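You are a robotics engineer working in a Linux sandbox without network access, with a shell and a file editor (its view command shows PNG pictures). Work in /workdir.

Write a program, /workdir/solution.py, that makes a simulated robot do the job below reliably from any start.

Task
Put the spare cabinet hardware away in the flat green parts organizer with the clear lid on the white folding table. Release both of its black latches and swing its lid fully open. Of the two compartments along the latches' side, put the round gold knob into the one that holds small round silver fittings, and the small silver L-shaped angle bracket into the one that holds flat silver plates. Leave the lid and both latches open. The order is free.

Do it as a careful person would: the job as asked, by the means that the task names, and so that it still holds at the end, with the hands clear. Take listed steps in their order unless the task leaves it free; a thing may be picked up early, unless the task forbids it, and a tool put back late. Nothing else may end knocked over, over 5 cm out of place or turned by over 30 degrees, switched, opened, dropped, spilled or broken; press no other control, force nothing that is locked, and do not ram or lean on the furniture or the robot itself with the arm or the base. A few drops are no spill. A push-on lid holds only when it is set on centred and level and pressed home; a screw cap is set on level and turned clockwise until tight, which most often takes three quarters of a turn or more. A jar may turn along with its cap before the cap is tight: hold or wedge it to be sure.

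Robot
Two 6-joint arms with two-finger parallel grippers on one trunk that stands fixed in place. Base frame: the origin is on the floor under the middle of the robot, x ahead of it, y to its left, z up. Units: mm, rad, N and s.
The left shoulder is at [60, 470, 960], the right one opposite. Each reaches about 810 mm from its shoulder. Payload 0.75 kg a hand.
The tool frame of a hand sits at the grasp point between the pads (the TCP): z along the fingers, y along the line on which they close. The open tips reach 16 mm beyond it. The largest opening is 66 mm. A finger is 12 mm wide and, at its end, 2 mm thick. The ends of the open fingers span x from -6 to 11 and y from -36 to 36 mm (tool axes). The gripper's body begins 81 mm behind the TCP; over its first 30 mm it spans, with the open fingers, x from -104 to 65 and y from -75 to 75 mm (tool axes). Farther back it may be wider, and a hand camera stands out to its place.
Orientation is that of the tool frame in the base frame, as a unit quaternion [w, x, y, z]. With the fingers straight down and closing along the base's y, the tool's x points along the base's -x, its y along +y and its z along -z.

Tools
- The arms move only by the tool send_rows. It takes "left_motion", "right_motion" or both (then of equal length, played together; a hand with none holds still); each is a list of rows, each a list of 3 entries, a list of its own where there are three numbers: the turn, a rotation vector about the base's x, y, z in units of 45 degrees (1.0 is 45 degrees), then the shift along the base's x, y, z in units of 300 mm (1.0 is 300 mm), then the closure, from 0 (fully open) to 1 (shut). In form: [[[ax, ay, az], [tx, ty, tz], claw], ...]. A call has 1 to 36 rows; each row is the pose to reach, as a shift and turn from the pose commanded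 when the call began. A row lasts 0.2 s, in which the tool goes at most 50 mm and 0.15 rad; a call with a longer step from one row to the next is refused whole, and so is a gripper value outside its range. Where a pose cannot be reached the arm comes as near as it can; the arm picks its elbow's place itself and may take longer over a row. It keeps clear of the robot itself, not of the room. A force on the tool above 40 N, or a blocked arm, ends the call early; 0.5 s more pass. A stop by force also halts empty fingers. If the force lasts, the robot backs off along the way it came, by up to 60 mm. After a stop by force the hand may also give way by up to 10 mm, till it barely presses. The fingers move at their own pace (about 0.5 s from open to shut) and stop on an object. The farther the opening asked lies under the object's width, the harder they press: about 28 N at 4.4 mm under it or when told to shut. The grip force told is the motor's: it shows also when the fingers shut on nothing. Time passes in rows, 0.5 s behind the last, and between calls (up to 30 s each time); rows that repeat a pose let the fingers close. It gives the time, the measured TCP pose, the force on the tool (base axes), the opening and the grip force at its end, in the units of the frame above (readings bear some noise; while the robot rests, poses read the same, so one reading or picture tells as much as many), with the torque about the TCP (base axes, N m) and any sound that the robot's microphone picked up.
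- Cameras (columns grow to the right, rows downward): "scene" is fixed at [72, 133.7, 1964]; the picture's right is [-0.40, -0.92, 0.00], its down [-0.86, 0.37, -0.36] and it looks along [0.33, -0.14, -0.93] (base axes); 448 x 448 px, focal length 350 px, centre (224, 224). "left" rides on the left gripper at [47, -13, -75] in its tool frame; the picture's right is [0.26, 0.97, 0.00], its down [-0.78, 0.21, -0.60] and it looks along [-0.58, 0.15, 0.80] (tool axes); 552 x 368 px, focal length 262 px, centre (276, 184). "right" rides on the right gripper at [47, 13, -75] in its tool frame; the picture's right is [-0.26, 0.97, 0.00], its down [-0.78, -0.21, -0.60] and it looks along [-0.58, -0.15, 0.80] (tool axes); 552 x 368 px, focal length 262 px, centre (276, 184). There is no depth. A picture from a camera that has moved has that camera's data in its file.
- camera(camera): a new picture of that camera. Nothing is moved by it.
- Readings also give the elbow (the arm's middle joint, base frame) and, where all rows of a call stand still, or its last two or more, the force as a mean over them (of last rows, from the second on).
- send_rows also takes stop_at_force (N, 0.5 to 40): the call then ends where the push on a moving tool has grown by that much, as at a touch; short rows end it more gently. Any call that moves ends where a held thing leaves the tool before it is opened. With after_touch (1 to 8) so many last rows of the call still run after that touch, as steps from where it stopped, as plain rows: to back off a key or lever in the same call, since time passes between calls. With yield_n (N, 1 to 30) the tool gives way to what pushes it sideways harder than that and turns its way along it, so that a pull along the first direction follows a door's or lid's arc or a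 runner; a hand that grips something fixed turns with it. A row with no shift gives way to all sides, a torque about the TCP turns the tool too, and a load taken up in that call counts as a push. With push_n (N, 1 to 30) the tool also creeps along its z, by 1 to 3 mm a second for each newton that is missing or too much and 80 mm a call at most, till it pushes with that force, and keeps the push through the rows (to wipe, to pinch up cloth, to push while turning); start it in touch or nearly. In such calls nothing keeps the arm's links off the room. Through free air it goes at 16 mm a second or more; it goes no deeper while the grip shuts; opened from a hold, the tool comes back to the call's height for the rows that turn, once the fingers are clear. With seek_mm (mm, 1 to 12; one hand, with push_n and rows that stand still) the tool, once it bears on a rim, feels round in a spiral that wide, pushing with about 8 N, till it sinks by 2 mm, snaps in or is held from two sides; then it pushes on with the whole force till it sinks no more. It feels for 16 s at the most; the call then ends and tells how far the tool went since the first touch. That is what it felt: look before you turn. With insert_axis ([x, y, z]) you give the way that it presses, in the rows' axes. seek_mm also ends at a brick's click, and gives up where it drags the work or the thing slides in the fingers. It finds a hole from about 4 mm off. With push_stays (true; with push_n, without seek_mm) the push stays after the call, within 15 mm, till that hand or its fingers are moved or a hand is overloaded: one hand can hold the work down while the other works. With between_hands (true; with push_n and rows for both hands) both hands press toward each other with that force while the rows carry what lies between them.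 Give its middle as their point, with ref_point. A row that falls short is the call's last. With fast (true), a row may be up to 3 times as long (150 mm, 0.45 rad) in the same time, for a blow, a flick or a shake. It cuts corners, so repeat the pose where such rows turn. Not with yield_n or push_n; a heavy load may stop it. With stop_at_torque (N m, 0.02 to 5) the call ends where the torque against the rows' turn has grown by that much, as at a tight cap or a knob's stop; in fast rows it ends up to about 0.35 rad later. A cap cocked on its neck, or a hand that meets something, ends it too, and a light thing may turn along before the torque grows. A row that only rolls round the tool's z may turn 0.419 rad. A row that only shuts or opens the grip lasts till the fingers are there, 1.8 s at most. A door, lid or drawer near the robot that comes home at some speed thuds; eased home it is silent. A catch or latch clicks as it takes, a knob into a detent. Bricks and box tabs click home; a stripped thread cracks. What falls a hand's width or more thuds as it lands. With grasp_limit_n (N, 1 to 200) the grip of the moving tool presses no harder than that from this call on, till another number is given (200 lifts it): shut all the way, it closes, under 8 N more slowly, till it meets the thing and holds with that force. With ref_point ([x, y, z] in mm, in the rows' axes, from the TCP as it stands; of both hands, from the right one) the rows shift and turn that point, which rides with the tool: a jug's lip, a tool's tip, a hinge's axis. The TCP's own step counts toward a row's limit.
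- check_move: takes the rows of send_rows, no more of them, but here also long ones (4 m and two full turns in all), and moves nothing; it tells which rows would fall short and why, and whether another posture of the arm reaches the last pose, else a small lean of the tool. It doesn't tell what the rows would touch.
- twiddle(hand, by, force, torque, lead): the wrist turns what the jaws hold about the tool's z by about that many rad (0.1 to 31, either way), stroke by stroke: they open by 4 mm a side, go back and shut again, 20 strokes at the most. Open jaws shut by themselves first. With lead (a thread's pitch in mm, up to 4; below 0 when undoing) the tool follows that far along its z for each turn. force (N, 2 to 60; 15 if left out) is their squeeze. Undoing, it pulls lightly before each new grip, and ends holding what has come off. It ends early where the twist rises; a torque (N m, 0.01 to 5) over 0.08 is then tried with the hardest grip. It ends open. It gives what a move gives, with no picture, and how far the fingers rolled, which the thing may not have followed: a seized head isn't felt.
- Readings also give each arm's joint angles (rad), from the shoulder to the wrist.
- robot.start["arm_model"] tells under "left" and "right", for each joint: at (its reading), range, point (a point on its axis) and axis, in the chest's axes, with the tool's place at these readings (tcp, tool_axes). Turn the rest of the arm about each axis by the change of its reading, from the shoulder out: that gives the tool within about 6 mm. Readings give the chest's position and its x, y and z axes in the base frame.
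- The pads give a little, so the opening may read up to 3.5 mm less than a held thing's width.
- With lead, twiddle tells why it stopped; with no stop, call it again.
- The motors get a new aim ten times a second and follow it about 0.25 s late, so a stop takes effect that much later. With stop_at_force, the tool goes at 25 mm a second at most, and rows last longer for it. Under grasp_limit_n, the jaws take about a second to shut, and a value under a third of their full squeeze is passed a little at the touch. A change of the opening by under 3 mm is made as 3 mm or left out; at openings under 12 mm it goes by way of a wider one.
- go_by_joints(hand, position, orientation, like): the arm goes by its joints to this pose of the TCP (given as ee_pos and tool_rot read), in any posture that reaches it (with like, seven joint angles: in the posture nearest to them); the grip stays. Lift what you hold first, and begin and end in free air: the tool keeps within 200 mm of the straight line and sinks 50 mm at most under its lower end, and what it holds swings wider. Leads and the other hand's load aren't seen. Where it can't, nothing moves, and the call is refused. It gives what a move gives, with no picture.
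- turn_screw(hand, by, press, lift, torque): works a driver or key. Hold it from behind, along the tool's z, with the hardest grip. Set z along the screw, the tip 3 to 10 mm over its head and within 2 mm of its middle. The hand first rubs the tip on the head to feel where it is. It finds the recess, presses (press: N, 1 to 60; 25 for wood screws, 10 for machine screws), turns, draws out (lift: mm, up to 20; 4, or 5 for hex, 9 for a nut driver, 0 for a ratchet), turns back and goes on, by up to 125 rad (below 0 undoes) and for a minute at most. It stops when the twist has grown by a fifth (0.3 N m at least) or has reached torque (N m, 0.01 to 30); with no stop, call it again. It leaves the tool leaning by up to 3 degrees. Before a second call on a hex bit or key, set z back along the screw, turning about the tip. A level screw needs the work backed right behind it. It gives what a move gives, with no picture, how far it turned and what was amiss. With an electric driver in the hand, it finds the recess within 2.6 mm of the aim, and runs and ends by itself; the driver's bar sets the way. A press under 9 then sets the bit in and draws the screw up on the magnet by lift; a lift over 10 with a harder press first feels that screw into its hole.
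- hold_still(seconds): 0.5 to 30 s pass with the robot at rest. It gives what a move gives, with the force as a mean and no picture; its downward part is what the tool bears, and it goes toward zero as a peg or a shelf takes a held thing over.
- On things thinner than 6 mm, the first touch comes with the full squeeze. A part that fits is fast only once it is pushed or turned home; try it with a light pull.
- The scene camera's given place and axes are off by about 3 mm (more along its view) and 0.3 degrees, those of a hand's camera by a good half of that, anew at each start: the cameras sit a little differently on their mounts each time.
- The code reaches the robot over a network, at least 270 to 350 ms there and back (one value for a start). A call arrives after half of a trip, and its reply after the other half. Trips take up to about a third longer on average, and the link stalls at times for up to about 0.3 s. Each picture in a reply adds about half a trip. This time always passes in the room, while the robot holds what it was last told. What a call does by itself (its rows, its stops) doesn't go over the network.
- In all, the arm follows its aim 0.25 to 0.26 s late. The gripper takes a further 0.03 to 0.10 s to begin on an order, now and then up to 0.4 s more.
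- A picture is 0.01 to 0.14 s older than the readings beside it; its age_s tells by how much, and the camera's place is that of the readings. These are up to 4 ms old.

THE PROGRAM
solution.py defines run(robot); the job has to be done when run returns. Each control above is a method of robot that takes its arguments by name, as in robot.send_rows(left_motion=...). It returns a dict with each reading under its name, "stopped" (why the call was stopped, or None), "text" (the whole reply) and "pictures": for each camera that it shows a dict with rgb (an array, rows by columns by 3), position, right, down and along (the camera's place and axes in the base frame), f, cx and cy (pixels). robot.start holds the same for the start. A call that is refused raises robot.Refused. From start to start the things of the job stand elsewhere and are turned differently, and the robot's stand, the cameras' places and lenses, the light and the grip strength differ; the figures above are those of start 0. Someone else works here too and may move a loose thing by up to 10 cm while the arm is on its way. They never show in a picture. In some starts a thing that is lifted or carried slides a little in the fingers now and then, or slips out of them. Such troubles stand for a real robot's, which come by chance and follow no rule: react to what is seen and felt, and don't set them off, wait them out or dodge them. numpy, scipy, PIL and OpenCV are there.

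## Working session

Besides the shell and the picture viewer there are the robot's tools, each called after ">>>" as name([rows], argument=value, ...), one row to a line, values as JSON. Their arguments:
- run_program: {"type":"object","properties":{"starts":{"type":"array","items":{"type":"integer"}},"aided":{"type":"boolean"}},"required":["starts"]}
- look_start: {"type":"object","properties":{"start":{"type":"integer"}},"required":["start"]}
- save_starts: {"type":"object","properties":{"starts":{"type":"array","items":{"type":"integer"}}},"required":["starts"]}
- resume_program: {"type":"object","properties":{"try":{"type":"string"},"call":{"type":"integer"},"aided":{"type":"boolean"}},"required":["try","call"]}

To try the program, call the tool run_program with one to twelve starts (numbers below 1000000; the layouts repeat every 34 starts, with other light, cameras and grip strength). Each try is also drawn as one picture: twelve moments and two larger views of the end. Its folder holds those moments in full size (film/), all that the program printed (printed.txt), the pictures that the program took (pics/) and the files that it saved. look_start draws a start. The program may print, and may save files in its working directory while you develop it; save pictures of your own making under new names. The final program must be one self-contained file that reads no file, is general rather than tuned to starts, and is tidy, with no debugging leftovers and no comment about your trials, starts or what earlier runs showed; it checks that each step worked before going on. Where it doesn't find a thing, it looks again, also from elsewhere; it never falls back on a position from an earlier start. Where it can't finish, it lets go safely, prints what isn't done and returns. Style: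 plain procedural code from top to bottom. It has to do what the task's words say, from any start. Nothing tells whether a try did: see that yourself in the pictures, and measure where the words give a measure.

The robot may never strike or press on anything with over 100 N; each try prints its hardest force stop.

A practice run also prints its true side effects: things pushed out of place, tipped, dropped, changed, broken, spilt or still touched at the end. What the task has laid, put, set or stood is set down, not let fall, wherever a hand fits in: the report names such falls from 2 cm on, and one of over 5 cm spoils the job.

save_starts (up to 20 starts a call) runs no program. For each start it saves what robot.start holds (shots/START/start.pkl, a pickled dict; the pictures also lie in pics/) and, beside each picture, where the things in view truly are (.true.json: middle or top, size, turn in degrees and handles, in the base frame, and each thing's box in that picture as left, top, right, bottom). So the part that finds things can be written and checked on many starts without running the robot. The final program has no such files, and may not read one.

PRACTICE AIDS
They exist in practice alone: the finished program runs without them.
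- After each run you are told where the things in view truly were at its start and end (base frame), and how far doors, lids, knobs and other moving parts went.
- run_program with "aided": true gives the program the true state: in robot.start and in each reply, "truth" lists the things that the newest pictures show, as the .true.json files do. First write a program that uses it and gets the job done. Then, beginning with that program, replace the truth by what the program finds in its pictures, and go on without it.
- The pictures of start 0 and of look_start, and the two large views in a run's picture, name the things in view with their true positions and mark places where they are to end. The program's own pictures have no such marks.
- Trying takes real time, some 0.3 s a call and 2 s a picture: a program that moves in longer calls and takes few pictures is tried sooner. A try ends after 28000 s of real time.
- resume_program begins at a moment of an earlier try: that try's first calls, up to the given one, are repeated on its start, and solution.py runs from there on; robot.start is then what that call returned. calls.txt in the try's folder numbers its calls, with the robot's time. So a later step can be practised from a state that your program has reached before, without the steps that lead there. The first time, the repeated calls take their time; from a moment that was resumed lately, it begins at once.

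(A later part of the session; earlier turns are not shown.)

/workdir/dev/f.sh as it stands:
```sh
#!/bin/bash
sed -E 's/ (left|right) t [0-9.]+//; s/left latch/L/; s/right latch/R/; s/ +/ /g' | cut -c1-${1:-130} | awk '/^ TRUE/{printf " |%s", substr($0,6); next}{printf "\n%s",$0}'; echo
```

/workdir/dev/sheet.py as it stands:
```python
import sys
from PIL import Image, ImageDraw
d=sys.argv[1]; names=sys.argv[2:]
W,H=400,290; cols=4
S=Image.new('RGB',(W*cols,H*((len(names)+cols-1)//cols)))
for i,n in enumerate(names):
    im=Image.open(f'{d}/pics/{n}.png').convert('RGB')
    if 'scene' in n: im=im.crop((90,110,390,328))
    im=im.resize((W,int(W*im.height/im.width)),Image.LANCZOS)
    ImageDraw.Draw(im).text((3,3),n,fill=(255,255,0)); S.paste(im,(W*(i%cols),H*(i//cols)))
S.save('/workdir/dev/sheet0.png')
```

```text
truly, at the start (base frame, mm): organizer left latch middle [556.0, 70.0, 957.0], turned to 0.0 degrees (shut 0.0, open 60.0); organizer right latch middle [426.0, 79.0, 957.0], turned to 0.0 degrees (shut 0.0, open 60.0); organizer lid middle [480.0, -83.0, 970.0], turned to -0.0 degrees (shut 0.0, open 105.0); brass cabinet knob middle [513.0, 168.0, 893.0], turned -27.0 degrees; organizer's front right compartment top [428.0, -5.0, 884.0], turned 178.0 degrees; angle bracket middle [454.0, 129.0, 900.0], turned -143.0 degrees; organizer's front left compartment top [542.0, -13.0, 884.0], turned 178.0 degrees; impact driver middle [480.0, -350.0, 1018.0], turned 10.0 degrees; impact driver direction switch middle [491.0, -352.0, 1039.0], slid to 0.0 (shut 0.0, open 7.0); green parts cup middle [420.0, 410.0, 935.0], turned -90.0 degrees; cam fitting middle [405.0, 425.0, 890.0], turned -95.0 degrees; twist drill bit middle [400.0, -520.0, 884.0], turned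 -90.0 degrees; cam fitting middle [404.0, 396.0, 890.0], turned -88.0 degrees; cam fitting middle [435.0, 425.0, 890.0], turned -93.0 degrees; impact driver chuck middle [559.0, -336.0, 1071.0], turned to 0.0 degrees (shut 0.0, open 360.0); cam fitting middle [436.0, 394.0, 890.0], turned -93.0 degrees
truly, at the end (base frame, mm): organizer left latch middle [508.0, 113.0, 941.0], turned to 60.0 degrees (shut 0.0, open 60.0); organizer right latch middle [378.0, 103.0, 941.0], turned to 60.0 degrees (shut 0.0, open 60.0); organizer lid middle [475.0, -295.0, 1105.0], turned to 105.0 degrees (shut 0.0, open 105.0); brass cabinet knob middle [413.0, -7.0, 897.0], turned 61.0 degrees; organizer's front right compartment top [395.0, -8.0, 884.0], turned -173.0 degrees; angle bracket middle [508.0, 3.0, 907.0], turned -150.0 degrees; organizer's front left compartment top [509.0, 1.0, 884.0], turned -173.0 degrees; green parts cup middle [420.0, 410.0, 935.0], turned -90.0 degrees; twist drill bit middle [400.0, -520.0, 884.0], turned -90.0 degrees; impact driver middle [480.0, -350.0, 1018.0], turned 10.0 degrees; cam fitting middle [405.0, 425.0, 890.0], turned -95.0 degrees; cam fitting middle [404.0, 396.0, 890.0], turned -88.0 degrees; cam fitting middle [435.0, 425.0, 890.0], turned -93.0 degrees; cam fitting middle [436.0, 394.0, 890.0], turned -93.0 degrees; impact driver chuck middle [559.0, -336.0, 1071.0], turned to 0.0 degrees (shut 0.0, open 360.0); lid middle [650.0, -540.0, 1120.0], turned -90.0 degrees
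truly, parts that move: organizer left latch turns from 0 (shut) to 60 (open) degrees: 0 at the start, 0 to 60 on the way, 60 at the end; organizer right latch turns from 0 (shut) to 60 (open) degrees: 0 at the start, 0 to 60 on the way, 60 at the end; organizer lid turns from 0 (shut) to 105 (open) degrees: -0 at the start, -0 to 105 on the way, 105 at the end; impact driver direction switch slides from 0 (shut) to 7 (open) mm: 0 at the start, 0 to 0 on the way, 0 at the end; impact driver chuck turns from 0 (shut) to 360 (open) degrees: 0 at the start, 0 to 0 on the way, 0 at the end; impact driver battery release catch turns from 0 (shut) to 14 (open) degrees: -0 at the start, -0 to -0 on the way, -0 at the end
cpu 110 t 428

start 5126: the program ran to its end; ended at 1002 s after 520 calls; force stops 3, the hardest at 42 N; side effects: none; picture: runs/092_start5126/film.png
truly, at the start (base frame, mm): organizer left latch middle [478.0, -144.0, 957.0], turned to 0.0 degrees (shut 0.0, open 60.0); organizer right latch middle [559.0, -43.0, 957.0], turned to 0.0 degrees (shut 0.0, open 60.0); organizer lid middle [395.0, 5.0, 970.0], turned to -0.0 degrees (shut 0.0, open 105.0); brass cabinet knob middle [364.0, 255.0, 893.0], turned -137.0 degrees; organizer's front right compartment top [489.0, 3.0, 884.0], turned 53.0 degrees; angle bracket middle [288.0, 237.0, 900.0], turned 34.0 degrees; organizer's front left compartment top [417.0, -86.0, 884.0], turned 53.0 degrees; green parts cup middle [320.0, 510.0, 935.0], turned -90.0 degrees; lid middle [550.0, -440.0, 1120.0], turned -90.0 degrees; impact driver middle [380.0, -250.0, 1018.0], turned 10.0 degrees; cam fitting middle [304.0, 496.0, 890.0], turned -88.0 degrees; cam fitting middle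 [336.0, 494.0, 890.0], turned -93.0 degrees; cam fitting middle [305.0, 525.0, 890.0], turned -95.0 degrees; cam fitting middle [335.0, 525.0, 890.0], turned -93.0 degrees; carpenter pencil middle [317.0, 430.0, 883.0], turned 0.0 degrees; twist drill bit middle [300.0, -420.0, 884.0], turned -90.0 degrees
truly, at the end (base frame, mm): organizer left latch middle [425.0, -160.0, 941.0], turned to 60.0 degrees (shut 0.0, open 60.0); organizer right latch middle [537.0, -94.0, 941.0], turned to 60.0 degrees (shut 0.0, open 60.0); organizer lid middle [275.0, 220.0, 1105.0], turned to 105.0 degrees (shut 0.0, open 105.0); brass cabinet knob middle [469.0, -3.0, 897.0], turned 116.0 degrees; organizer's front right compartment top [473.0, -2.0, 884.0], turned 33.0 degrees; angle bracket middle [374.0, -69.0, 906.0], turned 118.0 degrees; organizer's front left compartment top [375.0, -60.0, 884.0], turned 33.0 degrees; green parts cup middle [320.0, 510.0, 935.0], turned -90.0 degrees; cam fitting middle [305.0, 525.0, 890.0], turned -95.0 degrees; cam fitting middle [335.0, 525.0, 890.0], turned -93.0 degrees; carpenter pencil middle [318.0, 430.0, 883.0], turned 0.0 degrees; cup hinge middle [348.0, 352.0, 888.0], turned -30.0 degrees; impact driver middle [380.0, -250.0, 1018.0], turned 10.0 degrees; water bottle middle [550.0, -440.0, 1001.0], turned -90.0 degrees; hinge pack middle [510.0, 425.0, 919.0], turned 9.0 degrees; impact driver chuck middle [459.0, -236.0, 1071.0], turned to 0.0 degrees (shut 0.0, open 360.0)
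truly, parts that move: organizer left latch turns from 0 (shut) to 60 (open) degrees: 0 at the start, 0 to 60 on the way, 60 at the end; organizer right latch turns from 0 (shut) to 60 (open) degrees: 0 at the start, 0 to 60 on the way, 60 at the end; organizer lid turns from 0 (shut) to 105 (open) degrees: -0 at the start, -0 to 105 on the way, 105 at the end; impact driver chuck turns from 0 (shut) to 360 (open) degrees: 0 at the start, 0 to 0 on the way, 0 at the end; open hinge carton front flap turns from 0 (shut) to 120 (open) degrees: 62 at the start, 60.3 to 62 on the way, 60.3 at the end; impact driver trigger slides from 0 (shut) to 8 (open) mm: -0 at the start, -0 to -0 on the way, -0 at the end; impact driver battery release catch turns from 0 (shut) to 14 (open) degrees: -0 at the start, -0 to -0 on the way, -0 at the end; impact driver direction switch slides from 0 (shut) to 7 (open) mm: 0 at the start, 0 to 0 on the way, 0 at the end
cpu 271 t 996

start 5128: the program ran to its end; ended at 666 s after 342 calls; force stops 0; side effects: none; picture: runs/092_start5128/film.png
truly, at the start (base frame, mm): organizer left latch middle [454.0, -121.0, 957.0], turned to 0.0 degrees (shut 0.0, open 60.0); organizer right latch middle [583.0, -107.0, 957.0], turned to 0.0 degrees (shut 0.0, open 60.0); organizer lid middle [501.0, 43.0, 970.0], turned to -0.0 degrees (shut 0.0, open 105.0); brass cabinet knob middle [505.0, 304.0, 893.0], turned 104.0 degrees; angle bracket middle [445.0, 302.0, 900.0], turned 10.0 degrees; green parts cup middle [470.0, 560.0, 935.0], turned -90.0 degrees; carpenter pencil middle [467.0, 480.0, 883.0], turned 0.0 degrees; twist drill bit middle [450.0, -370.0, 884.0], turned -90.0 degrees; cup hinge middle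 [500.0, 400.0, 888.0], turned -30.0 degrees; impact driver middle [530.0, -200.0, 1018.0], turned 10.0 degrees; lid middle [700.0, -390.0, 1120.0], turned -90.0 degrees; plinth clip pack middle [550.0, 690.0, 896.0], turned 0.0 degrees; impact driver chuck middle [609.0, -186.0, 1071.0], turned to 0.0 degrees (shut 0.0, open 360.0); hinge pack middle [640.0, 452.0, 893.0], turned 1.0 degrees; hinge pack middle [660.0, 475.0, 919.0], turned 9.0 degrees; door damper middle [428.0, 147.0, 891.0], turned 8.0 degrees
truly, at the end (base frame, mm): organizer left latch middle [386.0, -91.0, 941.0], turned to 60.0 degrees (shut 0.0, open 60.0); organizer right latch middle [511.0, -127.0, 941.0], turned to 60.0 degrees (shut 0.0, open 60.0); organizer lid middle [558.0, 274.0, 1107.0], turned to 102.9 degrees (shut 0.0, open 105.0); brass cabinet knob middle [546.0, -19.0, 897.0], turned 29.0 degrees; organizer's front right compartment top [534.0, -17.0, 884.0], turned -14.0 degrees; angle bracket middle [431.0, 10.0, 906.0], turned -61.0 degrees; organizer's front left compartment top [424.0, 14.0, 884.0], turned -14.0 degrees; green parts cup middle [470.0, 560.0, 935.0], turned -90.0 degrees; carpenter pencil middle [468.0, 480.0, 883.0], turned 0.0 degrees; twist drill bit middle [450.0, -370.0, 884.0], turned -90.0 degrees; cup hinge middle [500.0, 400.0, 888.0], turned -30.0 degrees; plinth clip pack middle [550.0, 690.0, 896.0], turned 0.0 degrees
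truly, parts that move: organizer left latch turns from 0 (shut) to 60 (open) degrees: 0 at the start, 0 to 60 on the way, 60 at the end; organizer right latch turns from 0 (shut) to 60 (open) degrees: 0 at the start, 0 to 60 on the way, 60 at the end; organizer lid turns from 0 (shut) to 105 (open) degrees: -0 at the start, -0 to 103.3 on the way, 102.9 at the end; impact driver chuck turns from 0 (shut) to 360 (open) degrees: 0 at the start, 0 to 0 on the way, 0 at the end; impact driver battery release catch turns from 0 (shut) to 14 (open) degrees: -0 at the start, -0 to -0 on the way, -0 at the end; impact driver direction switch slides from 0 (shut) to 7 (open) mm: 0 at the start, 0 to 0 on the way, 0 at the end; impact driver trigger slides from 0 (shut) to 8 (open) mm: -0 at the start, -0 to -0 on the way, -0 at the end; open hinge carton front flap turns from 0 (shut) to 120 (open) degrees: 61.2 at the start, 61 to 61.2 on the way, 61 at the end
cpu 142 t 660
```

```bash
cd /workdir; ls; cat runs/092_start5102/log.txt | dev/f.sh 200 | tail -120
```

```text
dev
mk
mkfinal
pics
runs
shots
solution.py
src
start0
lean 7.1 tip [131.8 -71.8 978.2] F [2.7, 7.8, 19.5] w 12.8 
open 6.9 tip [135. -71.6 978.3] F [-10.6, -14.8, 11.5] w 24.8 
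open 6.1 tip [141.2 -70.8 978.8] F [-13.4, -19.9, 14.1] w 37.0 
open 5.1 tip [147.4 -70.2 980. ] F [-13.8, -21.0, 16.0] w 49.0  | L 27 R 56 lid -0 moved [18.7 34.8] 14.4
leave 5.1 tip [147.4 -70.2 980. ] F [-13.8, -21.0, 16.0] w 49.0 
shut 3.5 tip [168. -65.4 986.6] F [-14.1, -24.4, -5.3] w 0.0  | L 27 R 56 lid -0 moved [19.7 35. ] 14.4
 sight right [0.74, 0.77, 0.67] [ 0.1 0.2 0.1 -0.1 0.1 -0.1 -0. -0. -0.1 0.3 0.2 -0.3]
 sight right [0.74, 0.81, 0.7] [-0. -0.3 -0.2 0.1 0.2 -0. 0. -0. 0.3 -0.1 0. -0.1]
 angles -1 [0.4, 0.41, 0.42, 0.54, 0.63, 0.77, 1.0, 1.0, 0.87, 0.73]
 latch -1 30.00
 spread -1 right 37.56 40.51
 sight right [0.9] [ 0. -0.1 -0.1 -0.3 -0.2 -0. -0. -0. 0. 0.2 0. 0.2]
in tip [165. -63.7 969.2] F [12.3, 20.9, 7.0] w 0.0 
pried tip [175. -64.1 964.6] F [-14.0, -23.1, -3.6] w 24.0  | L 56 R 56 lid -0 moved [ 9.1 33.1] 13.8 | L 55 R 56 lid -0 moved [ 6.4 32.2] 13.3
 sight right [0.81, 0.84, 0.96] [ 0.2 0.2 -0. 0.8 -0.6 0.3 0.1 0.2 -0.2 -0.4 -1.2 -0.5]
 angles -1 [1.0, 1.0, 0.99, 0.93, 0.81, 0.63, 0.6, 0.61, 0.59, 0.5]
 latch -1 60.00
 above 0.98 [ 0.2 -0.9 0. -0.3]
 spot knob [385.9 99.3 880. -0.2] 460.54 
 spot bracket [302.1 104. 880. 2. ] 666.68 
 best pose 64.66 [29.4 35.5 0. ] 14.00
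 delivery knob 19.38
 delivery bracket 49.34
 slide left [24.3 -1. 0. ] 0.67
 leg [24.3 -1. 1.5]
drag tip [ 75.8 -0. 976.3] F [8.8, 8.0, 13.4] w 0.0 
dragged tip [101. -3.8 976.5] F [13.9, 4.1, 21.1] w 0.0 
 above 0.99 [-0.3 -0.1 0.1 -0.4] | L 55 R 56 lid -0 moved [29.3 40.6] 13.8
 slide left [ 0.5 -3.3 0. ] 0.58
 lift left 8.03
 sight left [0.98] [-0.4 0.5 0.2 0.9 0.5 1.7 0.3 -0.6 -0.1 -0.1 0.1 0.2]
 sight left [0.74] [-0.6 0.9 0.6 0.6 0.5 0.4 -0.2 -0.2 -0.7 0.7 1. 0.4]
 sight left [0.75] [-0.3 0.3 -0.1 -0. -0.4 -0.2 0.2 -0.5 -0.1 -0.2 0.7 0.1]
to tab tip [181.7 -5. 978.7] F [19.1, -12.4, 1.7] w 65.9 
to tab tip [169.9 -4.6 957.9] F [19.2, -13.0, 1.3] w 65.9 
to tab tip [169.5 4.6 958.6] F [16.2, -10.7, -2.0] w 65.9 
to tab tip [162.8 5.5 952.4] F [16.7, -13.8, -1.8] w 65.9 
to tab tip [160. 0.4 953.7] F [-15.4, 12.6, -2.8] w 65.9  | L 58 R 57 lid 0 moved [27. 41.9] 14.4
pinch tip [159.9 -0.9 953.6] F [-16.7, 12.0, -0.2] w 59.8 
raised tip [ 117.8 2.5 1099.9] F [-18.4, 19.8, -14.8] w 59.8  | L 58 R 57 lid 28 moved [24.2 39.5] 14.4
 above 0.97 [-0.3 -1.2 0.1 0.3]
 lid angle 27.50 0.97 27.50 0.97 expected 27.63
 swing right 28.66
swung 103.8 tip [-227.9 85.9 1225.9] F [4.9, 10.3, 6.7] w 0.0  | L 58 R 57 lid 105 moved [24.2 39.5] 14.4
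 above 1.00 [-0.1 -0.1 -0.1 -0.2]
 lid angle 104.32 1.00 104.32 1.00 expected 103.82
 above 1.00 [-0. 0.2 -0. 0.5]
 silver 0.68 0.10
 spot knob [385.9 99.3 880. -0.2] 461.86 
 spot bracket [302.1 104. 880. 2. ] 643.84 
 carry knob left 21.10 24.00 [378.5 -62.2 884. 1. ]
 spot knob [387.6 101.7 880. -0.1] 487.39 
 spot knob [388.5 102.6 880. -0.7] 473.53 
at thing tip [230. 14.6 886.8] F [16.0, -12.6, -2.2] w 56.0 
gripped tip [229.8 14.2 887.5] F [10.6, -9.2, 0.0] w 28.3 
 sight left [0.71] [-0.2 -0.3 -0.3 0.1 -0.8 0.5 0.1 -0.3 0.1 -0.2 0.3 0.4]
put tip [ 69.9 38.3 892.7] F [4.5, -7.2, -3.1] w 28.3  | L 58 R 57 lid 105 moved [23.8 41.1] 15.0
 spot knob [376.9 -62.6 884. -0.2] 393.35 
 carry bracket left 84.65 33.95 [476.8 -47.8 884. 1. ]
 spot bracket [295.6 105.6 880. 2. ] 651.16 
 spot bracket [283.2 99.2 880. 5.2] 390.77 tent
 spot bracket [295.1 106. 880. 1.9] 430.67 
 spot bracket [307.9 103.9 880. 4.9] 205.19 tent
at thing tip [232.7 89.2 894.8] F [0.5, 2.6, -9.4] w 27.4 
gripped tip [232.1 88.6 900.1] F [-0.6, -3.0, -2.5] w 1.6 
put tip [ 85.6 -30.9 1009.6] F [9.2, -12.9, 7.2] w 0.0 stopped in row 12 (left hand): the held thing left the tool; the commanded pose is now the measured one 
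 LOST bracket [ 445.8 -35.5 1023.6] | L 58 R 57 lid 105 moved [23.8 41.1] 15.0
 above 1.00 [-0. -0.2 -0.1 0.4]
 spot bracket [ 494.4 -156. 884. 2.8] -44.58 
 spot bracket [511.4 8. 884. -0. ] -203.91 
 spot bracket [516.2 -3.6 884. 1.1] -397.06 tent
 spot bracket [502.8 -11.6 884. 3.4] 770.16 tipped 
 above 1.00 [-0. -0. -0. 0.4]
 angles -1 [1.0, 1.0, 0.99, 0.94, 0.9, 0.9, 0.9, 0.89, 0.86, 0.85, 0.67, 0.73, 0.69]
 angles 1 [1.0, 1.0, 0.99, 0.92, 0.9, 0.89, 0.9, 0.9, 0.83, 0.85, 0.67, 0.63, 0.65]
 check latch -1 60.00
 sight right [0.8, 0.84, 0.93] [-0.2 0.1 0. 0.1 -0.2 0.2 0. -0.2 -0.1 -0.2 0.9 -0.1]
 angles -1 [0.99, 1.0, 0.96, 0.94, 0.89, 0.82, 0.75, 0.75, 0.76, 0.73, 0.74, 0.74, 0.7]
 latch -1 55.00
 spread -1 left 39.78 40.51
 sight left [0.97] [ 0. -0.7 -0.5 0.4 -0.4 -0.3 -0. -0. 0.4 0. 0. -0.5]
in tip [167.1 -64.6 945.6] F [5.6, -13.1, 18.3] w 0.0 
pried tip [169.1 -64.6 947.5] F [13.3, -23.3, 5.7] w 23.8  | L 60 R 60 lid 105 moved [24.8 42.6] 14.4 | L 60 R 60 lid 105 moved [24.8 42.6] 14.4
 sight left [0.76, 0.8, 0.98] [-0. -0.5 -0.3 0.6 -0.1 0.1 -0. -0. 0.4 0.1 0. -0.1]
 angles -1 [1.0, 0.98, 0.92, 0.85, 0.75, 0.76, 0.77, 0.74, 0.73, 0.71, 0.7, 0.65, 0.55]
 latch -1 60.00
 check latch 1 60.00
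 sight right [0.5, 0.65, 0.98] [-0.1 -0.4 -0.3 -0.1 -0.2 0.2 0. -0. 0.2 -0. 0.1 0.4]
 angles 1 [1.0, 1.0, 0.93, 0.85, 0.76, 0.62, 0.61, 0.58, 0.54, 0.55, 0.51, 0.49, 0.51]
 latch 1 55.00
 spread 1 right 14.75 25.90
 sight right [0.97] [-0. -0.3 -0.2 0.1 -0.2 0. 0. -0. 0.2 -0.2 0.2 -0.3]
in tip [164.6 65. 938.1] F [11.1, 23.7, 1.9] w 0.0 
pried tip [171.5 63.6 942.9] F [-9.2, -22.8, -2.1] w 9.3  | L 60 R 60 lid 105 moved [28.5 39.5] 13.8 | L 60 R 60 lid 105 moved [29.5 39.6] 13.8
 sight right [0.49, 0.66, 1.0] [-0. -0.1 -0. 0.1 0.1 0.2 -0.1 -0.1 0.1 0.3 0.3 0.1]
 angles 1 [1.0, 0.99, 0.92, 0.85, 0.74, 0.62, 0.61, 0.55, 0.54, 0.54, 0.53, 0.45, 0.48]
 latch 1 60.00
 above 1.00 [ 0.1 -1.3 0.1 -0.1]
 home [-36.9 -30.9 0. ] -13.82
 best pose 21.60 [30.7 2.2 0. ] 14.00
 slide left [ -6.6 -36.1 0. ] 0.18
 leg [ -6.6 -36.1 0.4]
drag tip [ -1. -30.9 921.9] F [-1.5, 1.6, 5.6] w 3.8 
dragged tip [ -5.6 -65.8 921.9] F [-16.6, -9.8, 0.3] w 3.8 
 above 1.00 [-0.2 -0.5 0.1 -0.1]
 above 1.00 [-0. 0. -0. 0.] | L 60 R 60 lid 105 moved [27.4 4.7] 14.4
 slide left [ 3.5 -2. 0. ] -0.23
 above 1.00 [-0. -0. -0. 0.]
 home [-26.9 3.4 0. ] -14.23
 above 1.00 [-0. 0. 0. 0.]
 angles -1 [1.0, 1.0, 0.98, 0.92, 0.88, 0.88, 0.9, 0.86, 0.83, 0.84, 0.6, 0.66, 0.64]
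 angles 1 [1.0, 1.0, 0.98, 0.94, 0.9, 0.9, 0.89, 0.88, 0.87, 0.88, 0.74, 0.69, 0.67]
 check latch -1 60.00
 check latch 1 60.00
 above 1.00 [ 0. -0. 0. 0.]
 home [-26.9 3.5 0. ] -14.24
 above 1.00 [-0. -0. 0. -0.]
 lid angle 104.82 1.00 104.82 1.00 expected 104.32
 above 1.00 [0. 0.1 0. 0.6] | L 60 R 60 lid 105 moved [27.4 4.7] 14.4
cpu 152 t 531
```

```bash
cd /workdir; cat src/8_carry.py
```

```text
# ---------------------------------------------------------------- the knob and the bracket

YAWS = np.radians(np.arange(0, 360, 15))


def lying(shape, period, half, height, grip, width, turns=12, scatter=0):
    """A way in which a thing may lie: its looks and the yaw after which they repeat, its size, and its pinch."""
    return SimpleNamespace(shape=shape, period=period, low=[-half[0], -half[1], 0], high=[*half, height],
                           grip=grip, width=width, turns=turns, scatter=scatter)


def loose_things():
    """The two things to put away."""
    knob = SimpleNamespace(name="knob", ways=24, rest=6, side=1, lies=[
        lying(KNOB, 0.001, [13, 13], 27, grip=[0, 0, 23], width=31, turns=1)])
    bracket = SimpleNamespace(name="bracket", ways=2, rest=12, side=-1, lies=[
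        lying(BRACKET, 2 * np.pi, [20, 15], 40, grip=[-19, 0, 27], width=2),
        lying(TENT, np.pi, [15, 28], 29, grip=[0, 0, 26], width=30),
        lying(TIPPED, 2 * np.pi, [20, 20], 30, grip=[-19, 7, 24], width=2, turns=1200, scatter=28)])
    for thing in (knob, bracket):
        thing.spot, thing.lie, thing.levels, thing.regrips = None, thing.lies[0], [TABLE], 0
        thing.seen_closely = thing.seen_elsewhere = thing.cornered = thing.parked = False
    return [knob, bracket]


def thing_box(thing):
    return box(thing.spot[:3], turn(Z, thing.spot[3]), thing.lie.low, thing.lie.high)


def other_things(thing):
    return [thing_box(other) for other in now.things if other is not thing and other.spot is not None]


def standing(thing, spot):
    """The thing as it would be at another spot."""
    return SimpleNamespace(**{**vars(thing), "spot": spot})


def corners_of(thing):
    return placed(block(thing.lie.low, thing.lie.high), thing.spot)


def spot_in(view, thing, radius):
    """Look for a thing in a picture, within a radius of where it was. Returns whether it is found.

    Only a close view of the whole thing tells whether it has tipped over since it was seen last.
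    """
    centre = now.origin if thing.spot is None else thing.spot[:3]
    far = now.edge + 320 if thing.spot is None else max(now.edge + 320, centre[0] + 110)
    view = without(view, grown(driver_boxes(), 30))

    def search(lie, level):
        def allowed(points):
            in_reach = (points[..., 0] > now.edge - 15) & (points[..., 0] < far)
            there = off_organizer(points) & in_reach if level == TABLE else ~off_organizer(points)
            return there & (norm(points[..., :2] - centre[:2]) < radius)

        known = thing.spot if thing.seen_closely and lie is thing.lie else None
        return locate([view], lie.shape, allowed, lie.turns, 8, level, lie.scatter, known)

    found, least = None, 170
    for lie in thing.lies if view.close and thing.spot is not None else [thing.lie]:
        if found and lie.scatter:
            break
        spot, area = max((search(lie, level) for level in thing.levels), key=lambda fit: fit[1])
        note('spot', thing.name, spot, area, 'tipped' * bool(lie.scatter), 'tent' * (lie.shape is TENT))
        dump_spot(view, thing, radius)
        whole = np.all(np.abs(project(view, placed(block(lie.low, lie.high), spot)) - view.size / 2) < view.size / 2)
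        if area > least and (whole or lie is thing.lies[0]):
            found, least = (spot, lie), area + 80
    if found:
        spot, thing.lie = found
        if thing.spot is not None:
            spot[3] += thing.lie.period * np.round((thing.spot[3] - spot[3]) / thing.lie.period)
        thing.spot, thing.levels, thing.seen_closely = spot, [spot[2]], view.close
    return bool(found)


def peer(thing, place, distance, radii):
    """Look for a thing from above a place, in widening circles round where it was. Returns whether it is found."""
    hand, inside = "left" if place[1] > -60 else "right", not off_organizer(place)
    take_turn(hand)
    goal = plan_view(hand, np.append(place[:2], RIM if inside else TABLE), distance, between=inside)
    if goal is None:
        return False
    travel(hand, goal, 0)
    view = look(hand)
    return any(spot_in(view, thing, radius) for radius in radii)


def overhung(thing):
    """Whether a latch or the lid may hide a thing where it was seen last."""
    if thing.spot is None or thing.levels != [TABLE]:
        return False
    return box_gap(np.linspace(thing.spot[:3], thing.spot[:3] + 90 * Z, 5), organizer_boxes()).min() < 25


def find(thing, view):
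    """Find a thing in a scene picture, or else by sweeping round its place, or its fellow's, with a hand's camera."""
    if spot_in(view, thing, 350 if thing.spot is None else 130):
        return
    known = [other.spot[:3] for other in [thing] + now.things if other.spot is not None]
    centre = known[0] if known else now.origin + TABLE * Z
    places = np.stack(grid([now.edge + 70, now.edge + 220], centre[1] + np.arange(-480, 481, 160), [TABLE]), -1)
    places = [centre] * 2 * (thing.spot is not None) + list(places[off_organizer(places)])
    if max(thing.levels) > TABLE:
        places += list(at(*grid([-75, 75], [-57, 57], [TABLE])))
    for k, place in enumerate(sorted(places, key=lambda place: norm(place - centre))):
        if peer(thing, place, 260 + 50 * (k % 2), [80, 400]) or k == 1 and overhung(thing):
            return
    raise Trouble(f"the {thing.name} isn't found")


def plan_grasp(hand, thing, tilt, others):
    """A way to come down on a thing with the fingers leaning by `tilt` about the line on which they close.

    Between the case's walls, or where the thing is cornered, the hand opens less, leans farther and passes closer.
    """
    inside = thing.spot[2] == FLOOR
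    leans = np.arange(-30, 31, 10) if inside or thing.cornered else [0, -12, 12]
    opening, spare = (thing.lie.width + 11, -2) if inside or thing.cornered else (thing.lie.width + 25, 4)
    heading, lean = grid(np.arange(thing.ways) * 2 * np.pi / thing.ways, leans)
    R = tool_axes(thing.spot[3] + heading, np.radians(tilt)) @ turn(X, np.radians(lean))
    back, tall, up = -R[:, :, 2], obstacles(thing.spot[2]), (105 if inside else 55) * Z
    if not inside and box_gap(np.linspace(corners_of(thing), corners_of(thing) + up, 6)[1:], tall).min() < 3:
        return None
    p = placed(thing.lie.grip, thing.spot) + np.stack([50 * back + up - 30 * Z, 40 * back, 0 * back, 0 * back + up], 1)
    q = solve(hand, p, R[:, None])
    cost = strain(q).max(1) + np.abs(q[:, 0, 5]) + 3 * np.abs(q[:, 0, 3]) + 8 * np.maximum(q[:, 0, 4] - 1.7, 0)
    cost += 3 * np.maximum(strain(q).max(1) - 5, 0)
    k = np.flatnonzero(continuous(q))
    gap = np.minimum(room_gap(hand, q[k], opening, tall + others).min(1) - spare,
                     room_gap(hand, q[k], opening, neighbour_boxes(35) + organizer_boxes(), FINGERS).min(1) - 6)
    if not np.any(gap > 0):
        return None
    cost[k] += np.where(gap > 0, np.maximum(14 - gap, 0), np.inf) + 0.7 * np.abs(lean[k])
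    k = k[np.argmin(cost[k])]
    return SimpleNamespace(cost=cost[k], hand=hand, p=p[k], R=R[k], opening=opening)


def plan_release(grasp, thing, goal, others):
    """A way to set a grasped thing down as it lay. A goal gives places, and a dislike for each place and yaw."""
    hand, boxes, opening = grasp.hand, obstacles(goal.level) + others, thing.lie.width + 14
    corners = corners_of(thing) - thing.spot[:3]
    k, yaw = grid(range(len(goal.places)), YAWS)
    spin, places = turn(Z, yaw - thing.spot[3]), goal.places[k]
    R = spin @ grasp.R
    back = np.array([45, 20, 0])[:, None] * (Z - R[:, None, :, 2])
    p = (places + apply(spin, placed(thing.lie.grip, thing.spot) - thing.spot[:3]))[:, None] + back
    q = solve(hand, p, R[:, None])
    cost = (goal.dislike + 0 * YAWS).ravel() + strain(q).max(1) + np.abs(q[:, 0, 5]) + 3 * np.abs(q[:, 0, 3])
    cost[~continuous(q)] = np.inf
    held = (places[:, None] + corners @ inverse(spin))[:, None] + back[:, :, None]

    def clear(i):
        return ((room_gap(hand, q[i], opening, boxes).min(1) > 7) & (box_gap(held[i], boxes).min((1, 2)) > 9)
                & (room_gap(hand, q[i], opening, neighbour_boxes(35) + organizer_boxes(), FINGERS).min(1) > 7))

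    k = first_that(cost, clear)
    if k is None:
        return None
    return plan_of(hand, cost[k], p[k], R[k], spot=np.array([*places[k, :2], goal.level, yaw[k]]))


def plan_carry(thing, goal, others):
    """The cheapest pair of a grasp and a release."""
    best = None
    for tilt in sorted(range(-48, 49, 8), key=abs):
        for hand in HANDS:
            cost = 0.012 * tilt ** 2
            grasp = plan_grasp(hand, thing, tilt, others) if best is None or cost < best.cost else None
            release = grasp and plan_release(grasp, thing, goal, others)
            if release:
                cost += grasp.cost + release.cost
                best = best_of([best, SimpleNamespace(cost=cost, hand=hand, grasp=grasp, release=release)])
    return best


def compartment(thing):
    """The goal of setting a thing into its compartment."""
    u, v, drop = grid([-24, 0, 24], [-14, 0, 14], [0, 10, 24])
    return SimpleNamespace(places=at(74.5 + u, 57 * thing.side + v, FLOOR + thing.rest + drop), level=FLOOR,
                           dislike=(0.2 * np.hypot(u, v) + 0.08 * drop ** 2 + 0.03 * np.abs(u * v))[:, None])


def in_compartment(thing):
    return np.all(np.abs((thing.spot[:3] - at(74.5, 57 * thing.side, FLOOR)) @ now.axes) < [74, 56, 1])


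def lid_top():
    """The goal of setting a thing on the shut lid, where both hands get at it."""
    places = at(*grid(np.arange(-120, 101, 30), np.arange(-84, 85, 28), [LID_TOP]))
    dislike = np.max([norm(places - SHOULDER[hand]) for hand in HANDS], 0) / 3
    return SimpleNamespace(places=places, level=LID_TOP, dislike=dislike[:, None] - dislike.min())


def pick(thing, grasp):
    """Close in on a thing by the hand's camera, pinch it and lift it. Returns whether it is in the hand."""
    hand, planned, lie = grasp.hand, thing.spot, thing.lie

    def path():
        spin = turn(Z, thing.spot[3] - planned[3])
        return solve(hand, (grasp.p - planned[:3]) @ spin.T + thing.spot[:3], spin @ grasp.R, 1)

    def shifted():
        return norm(thing.spot[:3] - planned[:3]) > 14 or np.cos(thing.spot[3] - planned[3]) < 0.93

    above = path()[:1]
    travel(hand, above[0], 1 - grasp.opening / 66)
    for step, radius in ((1, 110), (2, 25)):
        missing = not spot_in(look(hand), thing, radius) and not thing.seen_elsewhere
        if missing or shifted() or thing.lie is not lie or np.isnan(path()).any():
            follow(hand, above)
            if missing:
                find(thing, track(4))
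                thing.seen_elsewhere = peer(thing, thing.spot[:3], 230, [30]) or not shifted()
            return False
        if step == 2:
            settle(hand, path()[1])
        follow(hand, np.linspace(joints(hand), path()[step], 3)[1:])
        settle(hand, path()[step], 2.5)
    tell(hand, 'at thing')
    grip(hand, 0)
    tell(hand, 'gripped')
    now.loaded[hand], thing.seen_elsewhere, thing.taken_from = thing, False, path()[3]
    # A round thing that is pinched off its middle reads too narrow and won't stay, so it is pinched anew.
    if holds(hand) and width(hand) < lie.width - 5.8 and thing.regrips < 3:
        thing.regrips += 1
    elif holds(hand):
        follow(hand, path()[3:])
        if holds(hand):
            return True
    note('NOT HELD', bool(now.loaded[hand]))
    lost(thing, hand)
    grip(hand, grasp.opening)
    rise(hand, grasp.p[3, 2] + 10 - pose(hand)[0][2])
    find(thing, track(4))
    return False


def holds(hand):
    """Whether a hand still has its load: empty fingers shut all the way."""
    return bool(now.loaded[hand]) and width(hand) > 0.4


def lost(thing, hand):
    """A thing has left the hand: it lies somewhere below."""
    thing.spot, thing.seen_closely = np.array([*pose(hand)[0][:2], TABLE, thing.spot[3]]), False
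    thing.levels, now.loaded[hand] = [TABLE, LID_TOP if lid_is_shut() else FLOOR], None
    note('LOST', thing.name, pose(hand)[0])


def put(thing, release):
    """Take the held thing to its place and let go of it there. Returns whether it is seen to lie there."""
    hand, done = release.hand, 0
    travel(hand, path_of(release)[0])
    if holds(hand) and release.spot[2] > TABLE:
        sight(hand, 2)
    path = path_of(release)
    while holds(hand) and done < len(path):
        if follow(hand, path[done, None]):
            settle(hand, path[done], 2.5)
        done += 1
    arrived, now.loaded[hand] = holds(hand), None
    tell(hand, 'put')
    if arrived:
        grip(hand, max(thing.lie.width, width(hand)) + 14)
        thing.spot, thing.levels = release.spot, [release.spot[2]]
    else:
        lost(thing, hand)
    anchor(hand)
    if done > 1:
        follow(hand, path[done - 2::-1])
    spy(hand)
    if not arrived:
        find(thing, track(4))
    elif not spot_in(look(hand), thing, 50) and not spot_in(track(4), thing, 50):
        print(f"The {thing.name} isn't seen where it was set down.")
    return arrived


def draw_out(thing):
    """Draw a thing out of a corner of the case toward the compartment's middle, under the shut fingertips."""
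    top = thing.spot[:3] + thing.lie.high[2] * Z
    way = at(*np.sign((top - now.origin) @ now.axes)[:2] * [75, 57], top[2]) - top
    plan = plan_stroke(top + np.array([80 * Z, 10 * Z + 4 * unit(way), way, way + 80 * Z]), obstacles(FLOOR), 1)
    if plan is None:
        return
    take_turn(plan.hand)
    travel(plan.hand, plan.path[0], 1)
    follow(plan.hand, plan.path[1:2])
    settle(plan.hand, plan.path[1])
    tell(plan.hand, 'over')
    if nudge(plan.hand, rows=12, **pressing(4)):
        nudge(plan.hand, way, rows=10, **pressing(4))
    tell(plan.hand, 'drawn')
    rise(plan.hand, 80)
    find(thing, track(4))


def carry(thing, goal_of):
    """Take a thing to a goal. Returns False if no hand can."""
    for _ in range(8):
        plan = plan_carry(thing, goal_of(), other_things(thing))
        if plan is None:
            return False
        note('carry', thing.name, plan.hand, plan.cost, tilt_of(plan.grasp.R), plan.release.spot)
        take_turn(plan.hand)
        if pick(thing, plan.grasp) and put(thing, plan.release):
            return True
    raise Trouble(f"the {thing.name} can't be picked up")
```

```bash
cd /workdir; cat src/9b_main.py; cat runs/092_start5102/printed.txt; ls runs/092_start5102 runs/092_start5102/pics | tr '\n' ' '; grep -l LOST runs/*/log.txt
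```

```text
# ---------------------------------------------------------------- the job

def seen_floor(view, side):
    """Points just over a front compartment's floor that a picture shows past the walls."""
    points = at(*grid(np.arange(20, 131, 2.0), side * np.arange(16, 99, 2.0), [FLOOR + 8]))
    rim = (on_level(view, project(view, points), RIM) - at(74.5, 57 * side, RIM)) @ now.axes
    return points[in_sight(view, points) & np.all(np.abs(rim[:, :2]) < [71, 54], -1)]


def tell_compartments(view):
    """The plates cover much more of their compartment's floor with silver than the round fittings do."""
    silver = {}
    for side in (-1, 1):
        shine = sample(view.light - 3 * view.green, project(view, seen_floor(view, side)))
        silver[side] = np.percentile(shine, 78) - np.percentile(shine, 45) if len(shine) > 300 else 0
    knob, bracket = now.things
    bracket.side = max(silver, key=silver.get)
    knob.side = -bracket.side
    note('silver', silver[-1], silver[1])


def put_away(thing):
    """Carry a thing to its compartment; where no hand can, look at it closely, and then make it easier to get at."""
    for attempt in range(7):
        thing.cornered = attempt > 2
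        carried = carry(thing, lambda: compartment(thing))
        if in_compartment(thing):
            now.things = [other for other in now.things if other is not thing]
            return
        if carried:
            continue
        if attempt == 0:
            peer(thing, thing.spot[:3], 230, [40, 130])
        elif thing.spot[2] == FLOOR:
            draw_out(thing)
        elif attempt % 2:
            clear_away(thing, {})
        else:
            back_off(thing)
    raise Trouble(f"no hand can bring the {thing.name} to its compartment")


def out_of_place(margin):
    shift, yaw = offset_to(*(now.home or (now.origin, now.axes)))
    return bool(norm(shift) > 50 - margin or abs(yaw) > 30 - 0.7 * margin)


def set_back():
    """Slide the organizer back if it has got too far from its home; each new try counts less on turning it."""
    def costs():
        yield from standing_costs()
        shift, yaw = offset_to(*now.home)
        yield 10 * max(norm(shift) - 34, 0) + 10 * max(abs(yaw) - 20, 0)

    for per_degree in (1.4, 4, 8):
        if now.home is not None:
            track(6)
            note('home', offset_to(*now.home)[0] @ now.axes, offset_to(*now.home)[1])
        if not out_of_place(6):
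            return
        shut_if_ajar()
        slide(*best_pose(costs, per_degree), lambda: not out_of_place(9) and lid_gap(now.lid) > 5)


def check_lid():
    """The lid may have sunk back since it was opened; then it is pushed over again."""
    before, angle = now.lid, see_lid(12) or see_lid(FULLY_OPEN)
    now.lid = before if angle is None else min(angle, FULLY_OPEN)
    if now.lid < OPEN_ENOUGH:
        raise Trouble("the lid hasn't stayed open")
    if now.lid < min(before - 2, FULLY_OPEN - 3.5):
        open_lid()


def get_bearings():
    """Find the organizer and what stands round it, and keep its pose as its home."""
    view = look("scene")
    if not find_organizer(view):
        if not search_organizer():
            raise Trouble("the organizer isn't found")
        view = track(10)
    survey(view, now.beside)
    now.home = now.origin, now.axes


def do_job():
    """Do whatever is left of the job."""
    if now.home is None:
        get_bearings()
    if len(now.things) == 2:
        tell_compartments(track(4))
    if lid_is_shut() and min(now.latch.values()) < 30:
        make_room()
        for side in (1, -1):
            if now.latch[side] < 30:
                open_latch(side)
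    if now.lid < OPEN_ENOUGH:
        make_room()
        open_lid()
    view = track(4)
    if len(now.things) == 2:
        tell_compartments(view)
    for thing in now.things:
        find(thing, view)
    for thing in sorted(now.things, key=lambda thing: delivery_cost(thing, other_things(thing), {})):
        put_away(thing)
    for closely in (True, False):
        check_latches(closely)
        set_back()
    check_lid()
    track(4)


def let_go(hand):
    """Set down whatever a hand holds, if it can where it took it; open the fingers and lift them clear."""
    thing = now.loaded[hand]
    if thing:
        with suppress(Trouble):
            travel(hand, thing.taken_from)
        level = np.inf
        while TABLE < pose(hand)[0][2] < level - 8:
            level = pose(hand)[0][2]
            nudge(hand, rows=15, **pressing(5))
            tell(hand, 'lowered')
        lost(thing, hand)
    nudge(hand, rows=3, claw=max(1 - (width(hand) + 16) / 66, 0))
    rise(hand, max(1040 - pose(hand)[0][2], 0))


def left_undone():
    left = [f"the {thing.name} isn't put away" for thing in now.things]
    left += ["a latch isn't open" for angle in now.latch.values() if angle < 35]
    left += ["the lid isn't fully open"] * bool(now.lid < OPEN_ENOUGH)
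    return left + ["the organizer isn't back in its place"] * out_of_place(2)


def set_up(robot):
    now.robot, now.reading = robot, robot.start
    now.offset, now.bias = ({hand: np.zeros(size) for hand in HANDS} for size in (3, 6))
    now.adrift, now.calibrated, now.loaded = (dict.fromkeys(HANDS, value) for value in (False, False, None))
    now.aim, now.claw = {hand: joints(hand) for hand in HANDS}, dict.fromkeys(HANDS, 0.0)
    now.latch, now.lid, now.things, now.table_views = {-1: 0.0, 1: 0.0}, 0.0, loose_things(), {}
    now.origin, now.axes, now.home, now.firmness = 0 * Z, np.eye(3), None, 1.0
    now.edge, now.driver, now.cup = 150.0, None, None
    now.random = np.random.default_rng(0)
    now.beside = view_of("left", robot.start["pictures"]["left"])


def run(robot):
    set_up(robot)
    dev_start(robot)
    for step in [do_job] * 4 + [set_back] * 2:
        try:
            step()
            break
        except Exception as trouble:
            say(f"Setback: {trouble}.")
            dev_trace()
            for hand in HANDS:
                with suppress(robot.Refused):
                    let_go(hand)
    for what in left_undone():
        say(f"Not done: {what}.")
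    dev_end()
cpu 152 t 531
runs/092_start5102: calls.txt film film.png latch040.pkl latch049.pkl latch066.pkl latch075.pkl latch143.pkl latch152.pkl latch156.pkl latch165.pkl log.txt pics printed.txt solution.py spot008.pkl spot079.pkl spot113.pkl spot124.pkl spot126.pkl spot134.pkl spot135.pkl start.pkl  runs/092_start5102/pics: 000_left.json 000_left.png 000_right.json 000_right.png 000_scene.json 000_scene.png 001_scene.json 001_scene.png 005_scene.json 005_scene.png 006_scene.json 006_scene.png 009_right.json 009_right.png 021_scene.json 021_scene.png 022_scene.json 022_scene.png 034_scene.json 034_scene.png 035_scene.json 035_scene.png 038_right.json 038_right.png 049_right.json 049_right.png 059_right.json 059_right.png 062_right.json 062_right.png 064_right.json 064_right.png 065_right.json 065_right.png 068_right.json 068_right.png 077_right.json 077_right.png 082_right.json 082_right.png 084_right.json 084_right.png 085_right.json 085_right.png 087_right.json 087_right.png 099_right.json 099_right.png 109_right.json 109_right.png 111_right.json 111_right.png 114_right.json 114_right.png 115_right.json 115_right.png 117_right.json 117_right.png 124_right.json 124_right.png 128_right.json 128_right.png 130_right.json 130_right.png 131_right.json 131_right.png 134_scene.json 134_scene.png 147_scene.json 147_scene.png 148_scene.json 148_scene.png 150_left.json 150_left.png 152_left.json 152_left.png 154_left.json 154_left.png 167_left.json 167_left.png 173_left.json 173_left.png 175_scene.json 175_scene.png 179_scene.json 179_scene.png 182_scene.json 182_scene.png 183_scene.json 183_scene.png 185_left.json 185_left.png 189_left.json 189_left.png 200_left.json 200_left.png 213_left.json 213_left.png 214_left.json 214_left.png 217_left.json 217_left.png 219_left.json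 219_left.png 229_left.json 229_left.png 232_scene.json 232_scene.png 234_left.json 234_left.png 236_scene.json 236_scene.png 238_right.json 238_right.png 239_right.json 239_right.png 243_left.json 243_left.png 248_left.json 248_left.png 252_left.json 252_left.png 254_left.json 254_left.png 255_left.json 255_left.png 259_right.json 259_right.png 260_right.json 260_right.png 262_right.json 262_right.png 270_right.json 270_right.png 275_right.json 275_right.png 277_right.json 277_right.png 278_right.json 278_right.png 280_scene.json 280_scene.png 290_scene.json 290_scene.png 292_scene.json 292_scene.png 293_scene.json 293_scene.png 294_scene.json 294_scene.png 295_scene.json 295_scene.png 296_scene.json 296_scene.png 297_scene.json 297_scene.png 298_scene.json 298_scene.png 299_scene.json 299_scene.png runs/029_start26/log.txt
runs/029_start7/log.txt
runs/030_start26/log.txt
runs/030_start3/log.txt
runs/030_start7/log.txt
runs/031_start4/log.txt
runs/032_start14/log.txt
runs/038_start13/log.txt
runs/039_start29/log.txt
runs/040_start20/log.txt
runs/040_start25/log.txt
runs/041_start17/log.txt
runs/041_start20/log.txt
runs/041_start25/log.txt
runs/042_start1/log.txt
runs/042_start10/log.txt
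runs/042_start11/log.txt
runs/042_start17/log.txt
runs/042_start20/log.txt
runs/042_start25/log.txt
runs/043_start32/log.txt
runs/043_start33/log.txt
runs/043_start37/log.txt
runs/048_start58/log.txt
runs/054_start2055/log.txt
runs/069_start4104/log.txt
runs/070_start4081/log.txt
runs/085_start4088/log.txt
runs/087_start4103/log.txt
runs/089_start4103/log.txt
runs/090_start4103/log.txt
runs/091_start5124/log.txt
runs/091_start5125/log.txt
runs/092_start5102/log.txt
runs/092_start5111/log.txt
runs/092_start5114/log.txt
```

```bash
cd /workdir; cat dev/e35.py; cat mk mkfinal; sed -n 225,245p runs/092_start5102/calls.txt | cut -c1-160; python dev/sheet.py runs/092_start5102 229_left 232_scene 234_left 236_scene
```

```text
def run(robot):
    begin(robot); h='right'; now.claw[h]=1.0; now.adrift[h]=True
    now.origin,now.axes=0*Z,np.eye(3)
    k=loose_things()[0]; k.spot=np.zeros(4); k.taken_from=joints(h); now.loaded[h]=k
    def travel(*a): raise Trouble('x')
    globals()['travel']=travel
    g=lost
    def lost2(t,h):
        say('at release',now.reading[h+'_ee_pos'],truth(robot.camera(camera=h),'brass cabinet knob')['centre']); g(t,h)
    globals()['lost']=lost2
    a=anchor
    def anchor2(h):
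        say('before',np.round(joints(h),2).tolist(),now.reading[h+'_ee_pos']); a(h); say('after',np.round(joints(h),2).tolist(),now.reading[h+'_force'])
    globals()['anchor']=anchor2
    let_go(h); say('end',now.reading[h+'_ee_pos'])
#!/bin/bash
cd /workdir; cat src/[0-9]*.py src/x_aid.py dev/$1.py > solution.py; python -c "import ast;ast.parse(open('/workdir/solution.py').read())"
#!/usr/bin/env python3
"""Build solution.py from src/[0-9]*.py without the development calls."""
import ast, glob, re, sys
DEV = {'tell','note','spy','dump','dump_latch','dump_spot','dev_start','dev_end','dev_trace'}
text = ''.join(open(f).read() for f in sorted(glob.glob('/workdir/src/[0-9]*.py')))
drop = set()
for n in ast.walk(ast.parse(text)):
    if isinstance(n, ast.Expr) and isinstance(n.value, ast.Call) and getattr(n.value.func, 'id', '') in DEV:
        drop |= set(range(n.lineno, n.end_lineno + 1))
text = ''.join(l for i, l in enumerate(text.splitlines(True), 1) if i not in drop)
text = re.sub(r'\bsay\(', 'print(', text)
ast.parse(text)
open(sys.argv[1] if len(sys.argv) > 1 else '/workdir/solution.py', 'w').write(text)
print(len(text.splitlines()), 'lines; longest', max(map(len, text.splitlines())))
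225 467.6 s send_rows
226 468.0 s camera
227 469.3 s camera
228 471.1 s send_rows
229 471.4 s camera
230 473.5 s send_rows
231 474.6 s send_rows
232 475.6 s send_rows
233 476.9 s send_rows
234 478.0 s send_rows
235 479.0 s send_rows
236 480.1 s send_rows
237 480.4 s camera
238 482.3 s send_rows
239 483.6 s send_rows
240 484.6 s go_by_joints
241 485.0 s camera
242 486.6 s send_rows
243 487.0 s camera
244 488.2 s camera
245 498.9 s send_rows
```

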